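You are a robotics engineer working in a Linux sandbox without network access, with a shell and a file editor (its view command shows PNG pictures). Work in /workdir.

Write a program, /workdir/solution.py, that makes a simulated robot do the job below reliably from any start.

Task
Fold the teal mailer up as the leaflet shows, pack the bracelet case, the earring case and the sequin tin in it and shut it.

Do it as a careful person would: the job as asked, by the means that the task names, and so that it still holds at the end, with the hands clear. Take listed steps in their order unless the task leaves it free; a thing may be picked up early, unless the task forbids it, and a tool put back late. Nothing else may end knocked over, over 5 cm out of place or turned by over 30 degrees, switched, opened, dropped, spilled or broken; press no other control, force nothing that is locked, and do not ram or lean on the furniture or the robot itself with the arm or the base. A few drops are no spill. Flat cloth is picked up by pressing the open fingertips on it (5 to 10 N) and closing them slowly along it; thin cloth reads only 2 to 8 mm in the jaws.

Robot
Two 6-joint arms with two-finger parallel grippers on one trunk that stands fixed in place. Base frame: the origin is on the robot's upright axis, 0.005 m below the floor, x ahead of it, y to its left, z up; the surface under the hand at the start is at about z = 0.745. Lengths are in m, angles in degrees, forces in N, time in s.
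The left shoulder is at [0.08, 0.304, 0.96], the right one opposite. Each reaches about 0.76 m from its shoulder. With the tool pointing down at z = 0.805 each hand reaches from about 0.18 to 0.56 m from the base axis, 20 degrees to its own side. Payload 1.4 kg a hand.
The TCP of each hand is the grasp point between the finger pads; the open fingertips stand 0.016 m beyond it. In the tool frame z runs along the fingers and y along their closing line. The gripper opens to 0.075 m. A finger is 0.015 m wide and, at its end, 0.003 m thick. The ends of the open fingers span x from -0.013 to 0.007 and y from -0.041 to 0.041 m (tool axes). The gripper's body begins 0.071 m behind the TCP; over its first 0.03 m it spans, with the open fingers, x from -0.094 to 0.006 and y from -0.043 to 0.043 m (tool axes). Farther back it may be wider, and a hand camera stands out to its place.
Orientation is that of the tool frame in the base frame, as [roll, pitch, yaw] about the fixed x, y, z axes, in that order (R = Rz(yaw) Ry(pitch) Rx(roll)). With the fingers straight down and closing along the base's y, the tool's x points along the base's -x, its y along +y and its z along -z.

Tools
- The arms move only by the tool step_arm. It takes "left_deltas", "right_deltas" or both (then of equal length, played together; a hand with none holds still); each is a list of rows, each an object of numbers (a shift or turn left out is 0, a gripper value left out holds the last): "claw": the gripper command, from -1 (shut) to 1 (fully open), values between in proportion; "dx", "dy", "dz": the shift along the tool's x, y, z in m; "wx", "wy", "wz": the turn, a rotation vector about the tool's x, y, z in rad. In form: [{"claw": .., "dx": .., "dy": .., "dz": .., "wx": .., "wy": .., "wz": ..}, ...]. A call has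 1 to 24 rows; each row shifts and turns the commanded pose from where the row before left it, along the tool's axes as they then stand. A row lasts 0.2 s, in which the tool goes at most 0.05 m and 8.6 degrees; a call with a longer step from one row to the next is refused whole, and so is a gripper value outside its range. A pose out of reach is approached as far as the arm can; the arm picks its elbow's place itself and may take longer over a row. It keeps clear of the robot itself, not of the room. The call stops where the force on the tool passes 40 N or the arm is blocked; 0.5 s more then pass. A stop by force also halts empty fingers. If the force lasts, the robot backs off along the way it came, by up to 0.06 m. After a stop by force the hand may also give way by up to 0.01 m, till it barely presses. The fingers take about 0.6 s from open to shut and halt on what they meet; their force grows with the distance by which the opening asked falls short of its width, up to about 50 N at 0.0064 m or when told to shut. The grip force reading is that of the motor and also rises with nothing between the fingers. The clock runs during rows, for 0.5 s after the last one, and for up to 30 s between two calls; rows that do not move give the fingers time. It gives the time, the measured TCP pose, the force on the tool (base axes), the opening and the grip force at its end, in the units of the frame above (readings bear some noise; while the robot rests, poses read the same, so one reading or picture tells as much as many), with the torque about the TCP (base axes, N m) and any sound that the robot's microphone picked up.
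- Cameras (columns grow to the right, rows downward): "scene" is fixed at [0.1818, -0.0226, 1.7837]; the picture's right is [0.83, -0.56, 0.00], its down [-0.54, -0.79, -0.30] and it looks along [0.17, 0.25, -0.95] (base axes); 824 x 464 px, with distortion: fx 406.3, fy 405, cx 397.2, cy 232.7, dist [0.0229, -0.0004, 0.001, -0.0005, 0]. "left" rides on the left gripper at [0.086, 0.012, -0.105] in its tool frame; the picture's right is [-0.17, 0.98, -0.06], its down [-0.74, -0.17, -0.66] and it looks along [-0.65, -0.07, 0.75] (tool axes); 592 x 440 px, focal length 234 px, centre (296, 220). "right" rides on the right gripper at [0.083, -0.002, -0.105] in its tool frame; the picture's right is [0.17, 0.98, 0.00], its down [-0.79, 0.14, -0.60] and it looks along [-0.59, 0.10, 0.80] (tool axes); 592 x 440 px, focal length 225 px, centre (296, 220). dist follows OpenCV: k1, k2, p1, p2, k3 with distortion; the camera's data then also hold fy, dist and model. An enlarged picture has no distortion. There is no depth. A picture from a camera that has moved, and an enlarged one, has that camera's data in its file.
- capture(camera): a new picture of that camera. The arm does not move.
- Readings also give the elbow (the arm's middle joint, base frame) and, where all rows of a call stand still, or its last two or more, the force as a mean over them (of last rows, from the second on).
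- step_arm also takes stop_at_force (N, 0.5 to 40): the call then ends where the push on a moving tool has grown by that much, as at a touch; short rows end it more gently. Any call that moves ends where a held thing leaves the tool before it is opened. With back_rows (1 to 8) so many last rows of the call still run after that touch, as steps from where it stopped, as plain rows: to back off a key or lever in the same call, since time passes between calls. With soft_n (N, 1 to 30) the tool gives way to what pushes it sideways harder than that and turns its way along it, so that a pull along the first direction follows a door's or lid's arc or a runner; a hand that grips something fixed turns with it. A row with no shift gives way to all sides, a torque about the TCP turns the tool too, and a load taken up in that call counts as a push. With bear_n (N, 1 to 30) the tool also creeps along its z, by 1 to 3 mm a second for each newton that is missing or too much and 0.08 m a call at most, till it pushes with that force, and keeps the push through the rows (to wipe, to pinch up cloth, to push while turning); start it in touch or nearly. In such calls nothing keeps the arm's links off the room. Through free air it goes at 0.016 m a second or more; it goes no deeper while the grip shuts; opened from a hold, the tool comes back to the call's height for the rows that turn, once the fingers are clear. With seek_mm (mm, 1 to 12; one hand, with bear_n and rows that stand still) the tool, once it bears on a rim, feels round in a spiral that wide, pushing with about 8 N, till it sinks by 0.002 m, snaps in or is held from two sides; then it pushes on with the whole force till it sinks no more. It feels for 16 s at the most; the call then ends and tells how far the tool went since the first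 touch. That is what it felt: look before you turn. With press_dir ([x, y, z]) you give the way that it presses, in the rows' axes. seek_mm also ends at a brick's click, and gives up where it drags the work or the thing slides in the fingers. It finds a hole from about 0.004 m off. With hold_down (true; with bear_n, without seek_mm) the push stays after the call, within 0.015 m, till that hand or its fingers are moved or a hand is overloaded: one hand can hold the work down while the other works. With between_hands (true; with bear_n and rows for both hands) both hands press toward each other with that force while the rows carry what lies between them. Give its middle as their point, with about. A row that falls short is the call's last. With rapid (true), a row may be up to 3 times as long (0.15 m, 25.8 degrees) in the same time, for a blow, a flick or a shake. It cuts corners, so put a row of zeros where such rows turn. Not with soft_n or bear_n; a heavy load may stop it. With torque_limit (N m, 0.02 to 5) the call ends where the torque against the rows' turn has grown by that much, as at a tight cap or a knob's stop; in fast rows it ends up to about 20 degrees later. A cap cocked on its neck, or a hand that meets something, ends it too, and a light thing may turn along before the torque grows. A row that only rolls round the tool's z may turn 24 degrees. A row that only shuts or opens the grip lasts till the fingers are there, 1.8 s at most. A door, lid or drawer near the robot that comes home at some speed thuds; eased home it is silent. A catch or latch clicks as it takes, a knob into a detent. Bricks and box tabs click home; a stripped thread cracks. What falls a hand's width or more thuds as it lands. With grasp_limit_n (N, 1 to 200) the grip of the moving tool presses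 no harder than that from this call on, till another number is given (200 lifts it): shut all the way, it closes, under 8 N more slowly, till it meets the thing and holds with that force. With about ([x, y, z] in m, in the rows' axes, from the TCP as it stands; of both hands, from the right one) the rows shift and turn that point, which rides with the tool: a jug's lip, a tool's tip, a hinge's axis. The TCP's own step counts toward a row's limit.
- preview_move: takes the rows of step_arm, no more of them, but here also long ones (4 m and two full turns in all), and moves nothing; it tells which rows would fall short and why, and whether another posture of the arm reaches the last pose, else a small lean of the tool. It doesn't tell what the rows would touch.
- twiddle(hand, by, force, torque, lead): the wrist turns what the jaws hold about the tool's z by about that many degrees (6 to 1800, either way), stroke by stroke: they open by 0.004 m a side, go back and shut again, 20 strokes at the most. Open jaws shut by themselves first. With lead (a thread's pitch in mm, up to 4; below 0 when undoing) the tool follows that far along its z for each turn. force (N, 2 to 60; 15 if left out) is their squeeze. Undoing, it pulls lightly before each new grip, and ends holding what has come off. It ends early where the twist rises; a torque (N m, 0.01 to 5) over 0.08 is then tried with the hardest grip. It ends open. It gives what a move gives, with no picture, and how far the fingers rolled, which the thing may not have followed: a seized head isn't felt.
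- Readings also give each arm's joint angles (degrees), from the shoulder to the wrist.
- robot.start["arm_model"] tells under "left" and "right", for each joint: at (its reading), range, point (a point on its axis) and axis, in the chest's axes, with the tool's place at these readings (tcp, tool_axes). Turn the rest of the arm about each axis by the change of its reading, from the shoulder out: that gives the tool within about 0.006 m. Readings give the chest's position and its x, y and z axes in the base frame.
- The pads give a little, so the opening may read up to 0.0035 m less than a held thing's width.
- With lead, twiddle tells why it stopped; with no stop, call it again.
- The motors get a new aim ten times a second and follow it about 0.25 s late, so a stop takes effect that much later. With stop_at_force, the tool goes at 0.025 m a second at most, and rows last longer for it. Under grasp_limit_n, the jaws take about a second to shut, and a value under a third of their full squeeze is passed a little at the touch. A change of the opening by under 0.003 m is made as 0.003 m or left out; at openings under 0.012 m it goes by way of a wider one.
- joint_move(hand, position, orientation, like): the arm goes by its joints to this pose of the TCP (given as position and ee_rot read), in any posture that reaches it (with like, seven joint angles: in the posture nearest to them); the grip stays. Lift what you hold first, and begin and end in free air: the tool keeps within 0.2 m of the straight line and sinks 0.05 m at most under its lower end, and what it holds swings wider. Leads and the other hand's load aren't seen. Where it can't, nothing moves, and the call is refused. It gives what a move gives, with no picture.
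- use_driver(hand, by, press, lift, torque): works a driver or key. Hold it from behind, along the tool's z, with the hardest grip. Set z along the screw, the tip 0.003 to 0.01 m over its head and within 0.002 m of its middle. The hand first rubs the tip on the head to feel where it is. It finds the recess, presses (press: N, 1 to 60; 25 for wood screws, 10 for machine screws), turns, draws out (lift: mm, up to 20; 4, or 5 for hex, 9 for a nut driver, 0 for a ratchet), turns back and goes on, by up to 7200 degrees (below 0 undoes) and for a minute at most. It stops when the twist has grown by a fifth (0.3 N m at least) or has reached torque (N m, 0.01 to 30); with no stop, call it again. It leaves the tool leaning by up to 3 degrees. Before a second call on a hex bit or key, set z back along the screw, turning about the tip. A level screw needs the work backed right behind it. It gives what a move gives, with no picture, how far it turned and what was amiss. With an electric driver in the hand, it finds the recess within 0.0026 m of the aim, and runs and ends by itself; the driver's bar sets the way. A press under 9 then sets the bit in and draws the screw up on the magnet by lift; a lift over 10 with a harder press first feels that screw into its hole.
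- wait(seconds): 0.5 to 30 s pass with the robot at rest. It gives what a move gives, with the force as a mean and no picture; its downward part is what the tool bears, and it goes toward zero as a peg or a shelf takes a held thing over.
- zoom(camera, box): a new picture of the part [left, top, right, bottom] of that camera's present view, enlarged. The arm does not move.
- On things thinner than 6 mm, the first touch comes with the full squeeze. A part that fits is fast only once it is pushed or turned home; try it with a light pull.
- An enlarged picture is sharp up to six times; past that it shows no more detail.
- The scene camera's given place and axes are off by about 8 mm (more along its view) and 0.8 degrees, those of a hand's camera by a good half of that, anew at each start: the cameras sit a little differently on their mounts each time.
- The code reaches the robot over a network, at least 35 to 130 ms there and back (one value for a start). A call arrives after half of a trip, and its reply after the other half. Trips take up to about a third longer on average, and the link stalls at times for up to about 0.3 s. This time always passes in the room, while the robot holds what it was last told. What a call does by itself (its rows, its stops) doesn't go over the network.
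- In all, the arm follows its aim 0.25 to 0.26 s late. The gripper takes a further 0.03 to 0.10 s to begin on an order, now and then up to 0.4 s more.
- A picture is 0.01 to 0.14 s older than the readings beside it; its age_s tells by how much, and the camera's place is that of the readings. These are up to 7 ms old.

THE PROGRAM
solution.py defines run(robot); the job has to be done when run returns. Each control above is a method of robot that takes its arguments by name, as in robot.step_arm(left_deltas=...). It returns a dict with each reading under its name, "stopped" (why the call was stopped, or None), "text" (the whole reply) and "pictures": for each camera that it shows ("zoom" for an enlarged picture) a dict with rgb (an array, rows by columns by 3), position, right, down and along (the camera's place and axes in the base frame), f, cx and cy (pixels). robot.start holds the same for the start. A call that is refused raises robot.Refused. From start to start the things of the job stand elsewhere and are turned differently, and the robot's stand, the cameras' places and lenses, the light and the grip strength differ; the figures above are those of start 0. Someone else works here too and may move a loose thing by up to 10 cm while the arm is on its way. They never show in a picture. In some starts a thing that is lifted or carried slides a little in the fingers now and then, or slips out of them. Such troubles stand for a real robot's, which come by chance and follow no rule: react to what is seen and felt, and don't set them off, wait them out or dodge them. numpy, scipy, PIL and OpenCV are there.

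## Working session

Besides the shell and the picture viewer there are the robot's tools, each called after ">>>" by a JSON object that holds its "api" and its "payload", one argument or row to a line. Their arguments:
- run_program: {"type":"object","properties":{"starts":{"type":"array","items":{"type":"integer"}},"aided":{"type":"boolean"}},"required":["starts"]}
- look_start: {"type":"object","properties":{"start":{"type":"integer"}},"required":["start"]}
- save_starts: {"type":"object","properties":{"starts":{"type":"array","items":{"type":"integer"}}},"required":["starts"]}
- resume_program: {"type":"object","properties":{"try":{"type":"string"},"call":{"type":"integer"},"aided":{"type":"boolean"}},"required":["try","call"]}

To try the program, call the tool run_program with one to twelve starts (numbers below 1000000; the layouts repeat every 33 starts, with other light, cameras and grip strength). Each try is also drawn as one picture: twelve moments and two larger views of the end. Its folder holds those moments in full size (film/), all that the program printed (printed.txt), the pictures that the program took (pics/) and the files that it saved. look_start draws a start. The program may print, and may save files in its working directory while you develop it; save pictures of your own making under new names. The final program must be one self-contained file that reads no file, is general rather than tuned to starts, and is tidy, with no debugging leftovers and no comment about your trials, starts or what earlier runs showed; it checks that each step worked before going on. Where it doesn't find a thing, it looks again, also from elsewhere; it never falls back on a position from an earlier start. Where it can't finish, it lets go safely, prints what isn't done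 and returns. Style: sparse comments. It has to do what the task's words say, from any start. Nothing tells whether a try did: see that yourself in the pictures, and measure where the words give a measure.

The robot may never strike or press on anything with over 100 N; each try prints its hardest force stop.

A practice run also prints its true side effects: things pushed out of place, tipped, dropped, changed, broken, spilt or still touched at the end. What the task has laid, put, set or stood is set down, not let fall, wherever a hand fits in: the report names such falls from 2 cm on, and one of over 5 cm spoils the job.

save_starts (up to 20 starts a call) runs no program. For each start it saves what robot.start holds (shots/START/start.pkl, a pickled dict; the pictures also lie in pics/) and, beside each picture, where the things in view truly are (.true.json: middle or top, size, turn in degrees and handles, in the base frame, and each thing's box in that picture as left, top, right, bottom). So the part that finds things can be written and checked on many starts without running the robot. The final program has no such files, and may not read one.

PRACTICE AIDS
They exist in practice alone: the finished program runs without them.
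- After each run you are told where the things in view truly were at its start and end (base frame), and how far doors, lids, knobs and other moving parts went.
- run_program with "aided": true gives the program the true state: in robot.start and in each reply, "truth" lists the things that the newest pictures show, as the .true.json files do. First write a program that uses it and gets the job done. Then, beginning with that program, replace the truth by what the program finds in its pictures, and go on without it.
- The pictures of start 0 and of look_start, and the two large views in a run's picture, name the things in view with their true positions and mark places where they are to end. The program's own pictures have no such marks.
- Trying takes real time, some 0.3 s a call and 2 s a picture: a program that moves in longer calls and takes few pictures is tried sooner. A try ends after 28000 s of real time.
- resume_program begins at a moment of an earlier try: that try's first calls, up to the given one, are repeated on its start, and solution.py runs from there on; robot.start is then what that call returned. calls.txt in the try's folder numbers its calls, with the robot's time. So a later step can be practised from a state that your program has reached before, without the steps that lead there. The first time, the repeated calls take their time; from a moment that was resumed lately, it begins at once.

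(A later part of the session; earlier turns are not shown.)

```bash
cd /workdir && wc -l src/*.py && cat src/e_job.py | sed -n 1,420p
```

```text
   416 src/a_arm.py
   110 src/b_model.py
   343 src/c_sight.py
   413 src/d_plan.py
   943 src/e_job.py
  2225 total


# --------------------------------------------------------------------- job

SIDEWAYS = (380, 180, 5)
# Views of the blank for calibration: roll, lean ahead and aside, distance ahead, height.
OUTLOOKS = [(-80, -10, 0, 0, 100), (-30, -30, 20, 40, 130), (0, 0, 0, -20, 85), (30, -25, -20, 80, 120),
            (80, -15, 0, 0, 100)]
# Poses and openings in which a hand holds the left outer wall down.
HOLDS = [(frame(attitude(180, -28), (-135, -14, 2)), 70), (frame(attitude(0, -5, -3), (-148, 26, 2)), 50),
         (frame(attitude(180, -25), (-146, 31, 2)), 38)]
FRONT_HOLDS = [(-52, 180, -18), (-52, 180, -30)]
SIDE_TILTS = 10, 20, 32
# Each thing's place in the mailer, and the hand's camera side, tilt to the front and range of leans there.
SLOTS = {
    "bracelet case": (0, 30, 0, 20, (8, 24)),
    "earring case": (31, -20, 270, 0, (12, 22)),
    "sequin tin": (-32, -20, 270, 0, (12, 22)),
}
LOCKED = dict(front=89.5, back=89.5, front_ear=89.6, back_ear=89.6, outer=89.7, top=77, inner=102.3)
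SPARE = 22
TUCK_LINE = -51
SWUNG, TUCKED = 116, 120
# From here the lid's front edge stands out against the table.
BEHIND_LID = frame(attitude(0, 35), (30, 120, 105))


class Job(Planner):
    def __init__(self, robot):
        super().__init__(robot)
        self.surveyed, self.latched, self.seated, self.packed = False, set(), set(), set()
        self.packer = self.stance = self.board_home = None
        self.closed = False

    def survey(self):
        """Find the blank, then use its known outline to learn how the arms and cameras truly stand."""
        views = [self.scene_view(doubt=(10, 0.8))]
        try:
            self.box = self.find_blank(views[0])
        finally:
            self.map_room(views)
        shots = []
        for arm in (self.left, self.right):
            self.park(self.other(arm))
            aim = carry(self.box, [40 + 40 * arm.sign, 0, 0])
            for roll, ahead, aside, distance, height in OUTLOOKS:
                points = [(distance - short, 0, height + 12 * len(self.failed)) for short in range(0, 500, 20)]
                poses = frame(turn(Z, arm.bearing(aim)), aim) @ frame(attitude(180 + roll, ahead, aside), points)
                self.travel(arm, poses[np.argmax(np.minimum(arm.ease(poses), 3))], OPEN)
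                shots.append((arm, arm.q, self.hand_view(arm, (10, 3))))
            views.append(self.scene_view(doubt=(10, 0.8)))
        self.park(self.right)
        views.append(self.scene_view(doubt=(10, 0.8)))
        if np.any(apart(self.box, self.find_blank(views[-1])) > [10, 3]):
            raise Trouble("the mailer has moved")
        self.calibrate(shots)
        close = self.scene_view(carry(self.box, SKIN), (10, 0.8))
        fit = Fit([close], self.box, self.angles, FLAT)
        change = self.box @ invert(fit.box) @ fit.cameras[0] @ invert(close.pose)
        self.scene_error = change @ self.scene_error
        for view in views:
            view.pose = change @ view.pose
        self.map_room(views)
        self.board_home, self.surveyed = self.board, True

    def find_blank(self, view):
        rough = find_mailer(view, self.box, self.angles, range(-180, 180, 4))
        if rough is None:
            raise Trouble("the mailer is not in sight")
        return Fit([view], rough, self.angles, FLAT).box

    def map_room(self, views):
        self.things = {}
        self.note_board(views)
        self.room = Room(views, self.hand_view(self.left), self.box, self.board, self.things)
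        self.right_limit = min([-300] + [pose[1, 3] - 130 for pose in self.things.values()])

    def note_board(self, views):
        seen = [self.things[name] for name in THINGS.keys() - self.packed if self.note_thing(name, views)]
        points = [pose[:3, 3] for pose in seen + [self.board] * self.surveyed]
        board = find_board(views[-1], points, self.box[2, 3] + 4)
        self.board = board @ level(0, 0, 180 * (board[1, 1] < 0))
        if self.surveyed:
            self.room.set_out(self.board, self.things)

    def sight(self, shots, tilts=(0,)):
        """Each hand camera's pose in the blank's axes, from those of its views that show the blank well."""
        def fit_from(tilt):
            view.pose = arm.tip(q) @ arm.eye @ nudge([0, 0, 0, *tilt, 0])
            return Fit([view], self.box, self.angles, 1.5 * FLAT)

        sightings = []
        for arm, q, view in shots:
            fit = max(map(fit_from, product(tilts, tilts)), key=lambda fit: fit.score)
            if fit.matched > 60 and fit.share > 0.75:
                sightings.append((arm, q, invert(fit.box) @ fit.cameras[0]))
        if min(sum(arm is seer for seer, _, _ in sightings) for arm in self.arms.values()) < 3:
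            raise Trouble("the hand cameras do not see the mailer well enough")
        return sightings

    def calibrate(self, shots):
        """Fit each joint's offset, each hand camera's seat and the blank's pose to the hands' views."""
        box, eyes = self.box, {arm: arm.eye for arm in self.arms.values()}
        doubt = np.r_[25, 25, 12, 3, ([0.85] * 4 + [2.3] * 2 + [3] * 3 + [0.3] * 3) * 2]

        def misfit(state, sightings):
            self.box = box @ level(*state[:2], state[3], state[2])
            for (arm, eye), own in zip(eyes.items(), state[4:].reshape(2, 12)):
                arm.offset, arm.eye = own[:6].copy(), eye @ nudge(own[6:])
            errors = [invert(arm.tip(q)) @ self.box @ camera @ invert(arm.eye) for arm, q, camera in sightings]
            return np.concatenate([np.r_[error[:3, 3] / 0.7, np.degrees(rotvec(error[:3, :3])) / 0.2]
                                   for error in errors] + [state / doubt])

        for tilts in ((0, -4, 4), (0,), (0,)):
            errors = partial(misfit, sightings=self.sight(shots, tilts))
            errors(least_squares(errors, 0 * doubt, x_scale=doubt, loss="soft_l1").x)

    def note_thing(self, name, views, support=BOARD):
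        """Take the best patch on the table for the thing, favouring one near where it was last seen."""
        def doubt(error, pose):
            return error + length(pose[:2, 3] - self.things.get(name, pose)[:2, 3]) / 100

        height = self.box[2, 3] - HALF_CARD + support
        found = [(error, pose) for view in views for error, pose in find_thing(view, name, height)
                 if error < 4.5 and (not self.room or self.room.depth(pose[:3, 3]) > -15)]
        if found:
            self.things[name] = min(found, key=lambda patch: doubt(*patch))[1]
        return bool(found)

    def room_to_board(self, shift=0.0):
        """How far the blank would be from the board's own place, after moving so far away from it."""
        card = carry(self.box, EDGE) + shift * self.board_home[:3, 1]
        return clearance(cKDTree(carry(self.board_home, BOARD_SKIN)), card).min()

    def board_shift(self):
        return carry(invert(self.board_home), self.board[:3, 3])[1]

    def free_blank(self):
        """Draw the blank clear of the board. A board that lies on it comes along, and is pushed back."""
        if self.room_to_board() < 8:
            shift = next(shift for shift in range(0, 600, 5) if self.room_to_board(shift) > 25)
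            boxes = frame(origin=np.outer(np.linspace(0, shift, 4), self.board_home[:3, 1])) @ self.box
            min(self.grips(), key=lambda grip: self.strain(grip[1], boxes).max())[0](boxes)
        else:
            self.push_board_back()
        self.stand_clear()
        self.note_board([self.scene_view()])

    def push_board_back(self):
        def keys(camera, lean):
            return [invert(self.box) @ board @ frame(attitude(camera, 0, lean), (0, BOARD_HALF[1] + off, height))
                    for board, off, height in ((self.board, 30, 70), (self.board, 30, -1), (self.board_home, 10, -1))]

        def plan(camera, lean, hold, _):
            return {self.right: keys(camera, lean), self.left: [hold, moved(hold, z=60)]}

        variants = [(abs(lean) / 5, "right", camera, lean, *hold)
                    for camera, lean, hold in product((90, -90), (0, -10, 10), HOLDS)]
        camera, lean, hold, gap = self.station(plan, variants, place_of(self.box), moves=0)
        above, begin, end = self.box @ keys(camera, lean)
        self.approach((self.right, invert(self.box) @ above, OPEN), (self.left, moved(hold, z=60), gap))
        self.press_on(self.left, hold, 22)
        self.steer(Path(self.right).line(moved(begin, z=12), 12))
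        self.steer(Path(self.right).line(begin, 3).stay(2, force=-Z).line(end, 5), tries=3)
        self.play(Path(self.right).unload().shift(*(10 * self.board_home[:3, 1]), rows=2).shift(z=70))
        self.lift_off(self.left, 50)
        self.look(self.left)

    def lift_flap(self, side, flap, places, roll, home=None):
        """Start a flat flap: press down inside its hinge and outside its edge, squeeze, and roll inward."""
        _, hinge, outward, outline = PANELS.get(flap) or PANELS["right " + flap]
        self.side = side
        before = self.angle(flap)
        width = (max(np.array(outline) @ outward[:2]) - hinge) * cos(before)
        wide = min(width + 14, OPEN)

        def pose(camera, along, height, lean, gap=width + 6):
            point = (hinge - 7) * outward + along * np.cross(Z, outward) + height * Z
            return straddle(point, attitude(heading(outward) + camera, *(-lean * outward[:2])), gap, outward)

        def plan(arm, camera, along, roll):
            return {arm: [pose(camera, along, *key) for key in ((2, -4), (45, -4), (2, roll))]}

        variants = [(short / 2, side, arm, camera, along, roll - short)
                    for arm, camera, along, short in product(self.arms.values(), (90, -90), places, (0, 7, 14))]
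        arm, camera, along, roll = self.station(plan, variants, home or place_of(self.box))
        pose = partial(pose, camera, along)
        self.approach((arm, pose(45, -4, wide), wide))
        with suppress(Slipped):
            lean = self.catch_edge(arm, partial(pose, gap=wide), width, outward)
            path = self.path(arm).line(pose(2, lean + 4), rows=8).line(pose(2, max(8, lean + 5)), rows=2)
            for lean in np.linspace(8, roll, 7)[1:]:
                path.line(pose(2, lean), 30)
            path.stay(2).line(pose(2, roll - 18), rows=3)
            self.play(path.line(pose(2, roll - 18, OPEN), rows=2, gap=OPEN, force=-8 * Z))
        self.play(self.path(arm).line(pose(10, 0, OPEN), rows=5, gap=OPEN, relax=True).shift(z=55), grasp_limit_n=200)
        self.expect(12, **{flap: max(before, 15)})
        self.look(arm)

    def catch_edge(self, arm, pose, width, outward):
        """Squeeze at one lean after another till a fingertip catches the edge. If they stray, set them down anew."""
        def stray():
            return (arm.tip() - arm.tip(arm.goal))[:3, 3] @ self.axes[:3, :3] @ outward

        wide, landed, shift = arm.gap, np.inf, 0
        for lean in np.arange(-4, 6, 1.2):
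            if abs(stray() - landed) > 5 or stray() + shift < -5:
                shift = np.clip(1 - landed, 0, 6)
                axes = self.axes @ frame(origin=shift * outward)
                self.steer(Path(arm, axes).line(pose(12, lean), 10, rows=3, relax=True), within=1.5, tries=3)
                self.play(Path(arm, axes).line(pose(2, lean), 3).stay().stay(4, force=-25 * Z))
                landed = stray()
            self.play(Path(arm, axes).line(pose(2, lean)).jaws(width - 2).stay(), grasp_limit_n=13)
            self.report_grip(arm, lean, width)
            if self.opening(arm) > width + 1.5:
                return lean
            self.play(Path(arm).jaws(wide))
        raise Trouble("the fingers do not catch the flap")

    def on_wall(self, wall, u, angle, lean, tilt, reach):
        """A pose with the shut fingertips on the outside of the front or back wall."""
        way = PANELS[wall][2][1]
        outside = np.interp(angle, [100, 150], [4, 1.5]) + max(0, 10 * sin(67 - angle))
        point = self.spot(wall, u, way * (61.5 + np.interp(angle, [84, 110], [reach, 50])), outside, **{wall: angle})
        return frame(turn(X, -way * lean) @ attitude(0, tilt), point)

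    def crease(self, arm, wall, pose, goal=156):
        """Press a wall far down over the floor, and let it rise slowly so that it stays upright."""
        way = PANELS[wall][2][1]
        for count in range(14):
            _, v, z = carry(invert(self.box), arm.tip()[:3, 3])
            angle, force = heading([way * v - 61.5, z]), 14 + min(0.6 * count, 4)
            if count and angle > goal - 2:
                break
            self.play(self.path(arm).line(pose(np.clip(angle + 3, 143, goal)), rows=5,
                                          force=-force * (0.15 * way * Y + Z)))
        path = self.path(arm).line(pose(148), rows=5, force=(0, -way, -3))
        for angle in (135, 120, 108, 98, 90, 83, 76, 68):
            path.line(pose(angle), rows=3, relax=True)
        self.play(path.shift(0, 40 * way, 40))
        self.expect(8, **{wall: 88})
        self.expect(15, **{f"{side} {wall} ear": -25 for side in SIGN})

    def raise_back(self):
        """Swing the lid up by its tuck flap, so that the back wall stays half raised, then push the wall over."""
        def under_tuck(angle, radius=212):
            return frame(turn(X, -40) @ attitude(0, 15), turn(X, angle) @ [30, radius, 0] + 61.5 * Y)

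        def pose(angle):
            return self.on_wall("back", 30, angle, np.interp(angle, [88, 140], [40, 28]), 12, 62)

        def behind(angle):
            _, v, z = (turn(X, min(angle, 80) - 88) - np.eye(3)) @ [0, 48, 150]
            return moved(pose(84), 0, v + max(-52 - z, 0), max(z, -52))

        def plan(arm):
            keys = [under_tuck(9, 262), under_tuck(1), under_tuck(60), under_tuck(SWUNG)] * flat
            return {arm: [*keys, behind(50), pose(84), pose(156)], self.other(arm): [hold, moved(hold, z=70)]}

        flat, hold = int(self.angle("back") < 40), frame(turn(X, 48) @ attitude(0), (30, -40, 2))
        arm, = self.station(plan, [(0, side, arm) for side, arm in self.arms.items()], SIDEWAYS)
        holder = self.other(arm)
        start = heading(self.spot("lid", 0, 243.9)[1:] - [61.5, 0]) + 1
        first = under_tuck(max(start - 10, 9), 262) if flat else moved(behind(self.angle("back")), 0, 40, 25)
        self.approach((arm, first, NARROW), (holder, moved(hold, z=70), 8))
        self.press_on(holder, hold, 14)
        if flat:
            self.steer(self.path(arm).line(under_tuck(max(start - 3, 1), 255), 10), within=1, tries=3)
            off_table = np.clip(2 * (arm.tip() - arm.tip(arm.goal))[2, 3], 0, 6)
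            self.steer(self.path(arm).line(moved(under_tuck(max(start - 3, 1), 252), z=off_table), rows=2, relax=True)
                       .shift(y=-30, step=5))
            for angle in start + (SWUNG - start) * np.linspace(0, 1, 15)[1:] ** 1.5:
                self.follow(arm, [under_tuck(angle, np.interp(angle, [10, 60], [222, 212]))], step=12)
            path = self.path(arm)
            for angle in np.linspace(SWUNG, 42, 20):
                path.line(under_tuck(angle), relax=True)
            self.play(path)
            self.expect(10, back=52)
            self.look(arm)
        if self.angle("back") >= 40:
            self.steer(self.path(arm).line(behind(self.angle("back"))))
            self.follow(arm, map(behind, np.arange(self.angle("back"), 80, 10)[1:]))
            self.follow(arm, map(pose, np.linspace(84, 137, 7)), step=8)
            self.crease(arm, "back", pose)
            self.expect(10, lid=-8)
        self.lift_off(holder)
        self.look(holder, unsure=["back", "lid"])

    def raise_front(self):
        def on_wall(lean, tilt, angle):
            return self.on_wall("front", -22, angle, max(lean, np.interp(angle, [80, 140], [38, 30])), tilt, 53)

        def plan(arm, pose, hold, _):
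            return {arm: [moved(pose(30), 0, -25, 40), moved(pose(30), y=-15), pose(90), pose(156)],
                    self.other(arm): [hold, moved(hold, z=60)]}

        stances = [(0, 30, 5), (3, 44, 5), (3, 30, 18), (6, 44, 18)]
        arm, pose, hold, gap = self.station(plan, [
            (cost, side, arm, partial(on_wall, *stance), *hold)
            for side, arm, (cost, *stance), hold in product(SIGN, self.arms.values(), stances, HOLDS[1:])])
        holder = self.other(arm)
        self.approach((arm, moved(pose(self.angle("front")), 0, -25, 40), NARROW), (holder, moved(hold, z=60), gap))
        self.press_on(holder, hold, 22)
        begin = self.angle("front")
        self.steer(self.path(arm).line(moved(pose(begin), y=-15), 10), within=1, tries=3)
        self.follow(arm, map(pose, np.linspace(begin + 3, 137, int((137 - begin) / 9))))
        self.crease(arm, "front", pose)
        self.lift_off(holder, 50)
        self.look(arm, holder, unsure=["front"])

    def fold_ear(self, side, end):
        """Turn an ear in, with the other hand holding the far outer wall down."""
        arm = self.arms[side]
        holder = self.other(arm)

        def entry(pose, skew):
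            begin = self.angle(end + "_ear")
            return moved(pose(begin), 33, 28, 65) if end == "back" else pose(begin, None, 60, skew)

        def plan(hold, _, pose, skew):
            keys = [pose(angle) for angle in np.linspace(self.angle(end + "_ear") + skew, 160, 6)]
            keys += [self.off_back_ear()] * (end == "back")
            return {arm: [entry(pose, skew), *keys], holder: [hold, moved(hold, z=60)]}

        variants = [(0, side, *hold, self.on_back_ear, 0) for hold in HOLDS[:2]]
        if end == "front":
            variants = [((skew + lean - 15) / 16, side, *hold, partial(self.on_front_ear, lean), skew)
                        for hold, lean, skew in product(HOLDS[:2], (15, 30), (0, 14, 28, 40))]
        hold, gap, pose, skew = self.station(plan, variants)
        self.approach((arm, entry(pose, skew), NARROW if end == "back" else 45), (holder, moved(hold, z=60), gap))
        self.press_on(holder, hold, 22)
        self.push_back_ear(arm) if end == "back" else self.turn_front_ear(arm, pose, skew)
        self.expect(12, **{end + "_ear": 84})
        self.lift_off(holder, 50)
        self.look(arm, holder, unsure=[end + "_ear"])

    def on_back_ear(self, angle):
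        marks = [0, 30, 66, 84, 100, 118, 160]
        stance = [np.interp(angle, marks, values) for values in (
            [-90, -92, -100, -78, -42, -18, -5], [40, 41, 36, 26, 25, 25, 25], [-8, -16, -38, -40, -34, -26, -24])]
        wall = np.interp(angle, [0, 40], [self.angle("back"), 83])
        return frame(attitude(*stance), self.spot("back_ear", 140.3, 75.5, 6, back_ear=angle, back=wall))

    def off_back_ear(self):
        return moved(self.on_back_ear(65), 30, -20, 80)

    def push_back_ear(self, arm):
        pose, begin = self.on_back_ear, self.angle("back_ear")
        self.steer(self.path(arm).line(moved(pose(begin), 8, 28, 3), 12))
        self.follow(arm, map(pose, [*np.linspace(begin + 5, 158, int((158 - begin) / 15)), 158]), limit=23)
        path = self.path(arm)
        for angle in (140, 125, 110, 98, 88, 78, 65):
            path.line(pose(angle), rows=2, relax=True)
        self.play(path.line(self.off_back_ear()))

    def on_front_ear(self, lean, angle, wall=84, above=0, skew=0):
        wall = wall or self.angle("front")
        return frame(turn(X, 90 - wall) @ turn(Z, angle + skew) @ attitude(180, -lean),
                     self.spot("front_ear", 133.3, -96.5 - above, front_ear=angle, front=wall))

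    def turn_front_ear(self, arm, pose, skew):
        begin = self.angle("front_ear")
        self.steer(self.path(arm).line(pose(begin, None, 35, skew)))
        self.steer(self.path(arm).line(pose(begin, None, 0, skew), 10))
        self.clamp(self.path(arm).stay(gap=16).line(pose(begin + skew, None), rows=4, gap=0), 15)
        for angles in np.split(np.linspace(begin + skew, 160, 19)[1:], 3):
            path = self.path(arm)
            for angle in angles:
                path.line(pose(angle))
            self.steer(path, tries=1)
        path = self.path(arm)
        for angle in np.linspace(160, 90, 14):
            path.line(pose(angle, 85), relax=True)
        self.play(path.stay(3, gap=30))
        self.play(self.path(arm).line(pose(90, 85, 55)), grasp_limit_n=200)

    def on_inner(self, outer, inner, slope, reach, outside=0):
        """The pose in which the jaws hold the inner wall by its faces."""
        return frame(turn(Y, 90 - slope) @ self.stance,
                     self.spot("inner", 168 + reach, -14, outside, outer=outer, top=0, inner=inner))

    def astride(self, outer, bend, lean):
        """The pose and opening with one finger on the outer wall and one on the inner wall."""
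        top = np.interp(bend, [80, 150, 165, 180], [45, 85, 85, 62])
        point = self.spot("inner", 212, -18, 1.5, outer=90, top=top, inner=bend - top)
        gap = (100.5 - point[0]) / cos(lean)
        pose = straddle(point, turn(Y, lean) @ self.stance, gap, X)
        return about(98.2 * X, turn(Y, 90 - outer)) @ pose, gap

    def fold_side(self, side):
        """Raise a side wall and roll its inner wall over the ears till the tabs click into the floor."""
        arm, self.side = self.arms[side], side
        holder = self.other(arm)
        if self.angle("outer") >= 25 and self.bend >= 50 and not self.latched and len(self.failed) % 3 == 2:
            self.brace_back(arm, holder)
        else:
            self.prepare_side(arm, holder)
        self.clicked, upright = False, self.angle("outer") > 80
        try:
            self.lock_side(arm, holder)
        finally:
            if self.clicked or upright:
                self.latched.add(side)
        self.look(arm, unsure=["outer"])
        if self.locked(side):
            self.fix(**LOCKED)

    def prepare_side(self, arm, holder):
        """Hold the mailer by its front wall, and crease the side wall where it is not creased yet."""
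        def plan(way, tilt):
            self.stance = attitude(270, 0, -tilt)
            grip = self.on_inner(0, 20, 50, 46)
            return {arm: [self.on_ear(80), backed(grip, 60), grip, self.on_inner(97, 7, 104, 46), self.on_top(10, 106),
                          *self.lock_keys()],
                    holder: self.front_keys(*way)}

        way, tilt = self.station(plan, [(abs(tilt - 20) / 12, arm.name, way, tilt)
                                        for way, tilt in product(FRONT_HOLDS, SIDE_TILTS)])
        self.stance = attitude(270, 0, -tilt)
        flat = self.angle("outer") < 25
```

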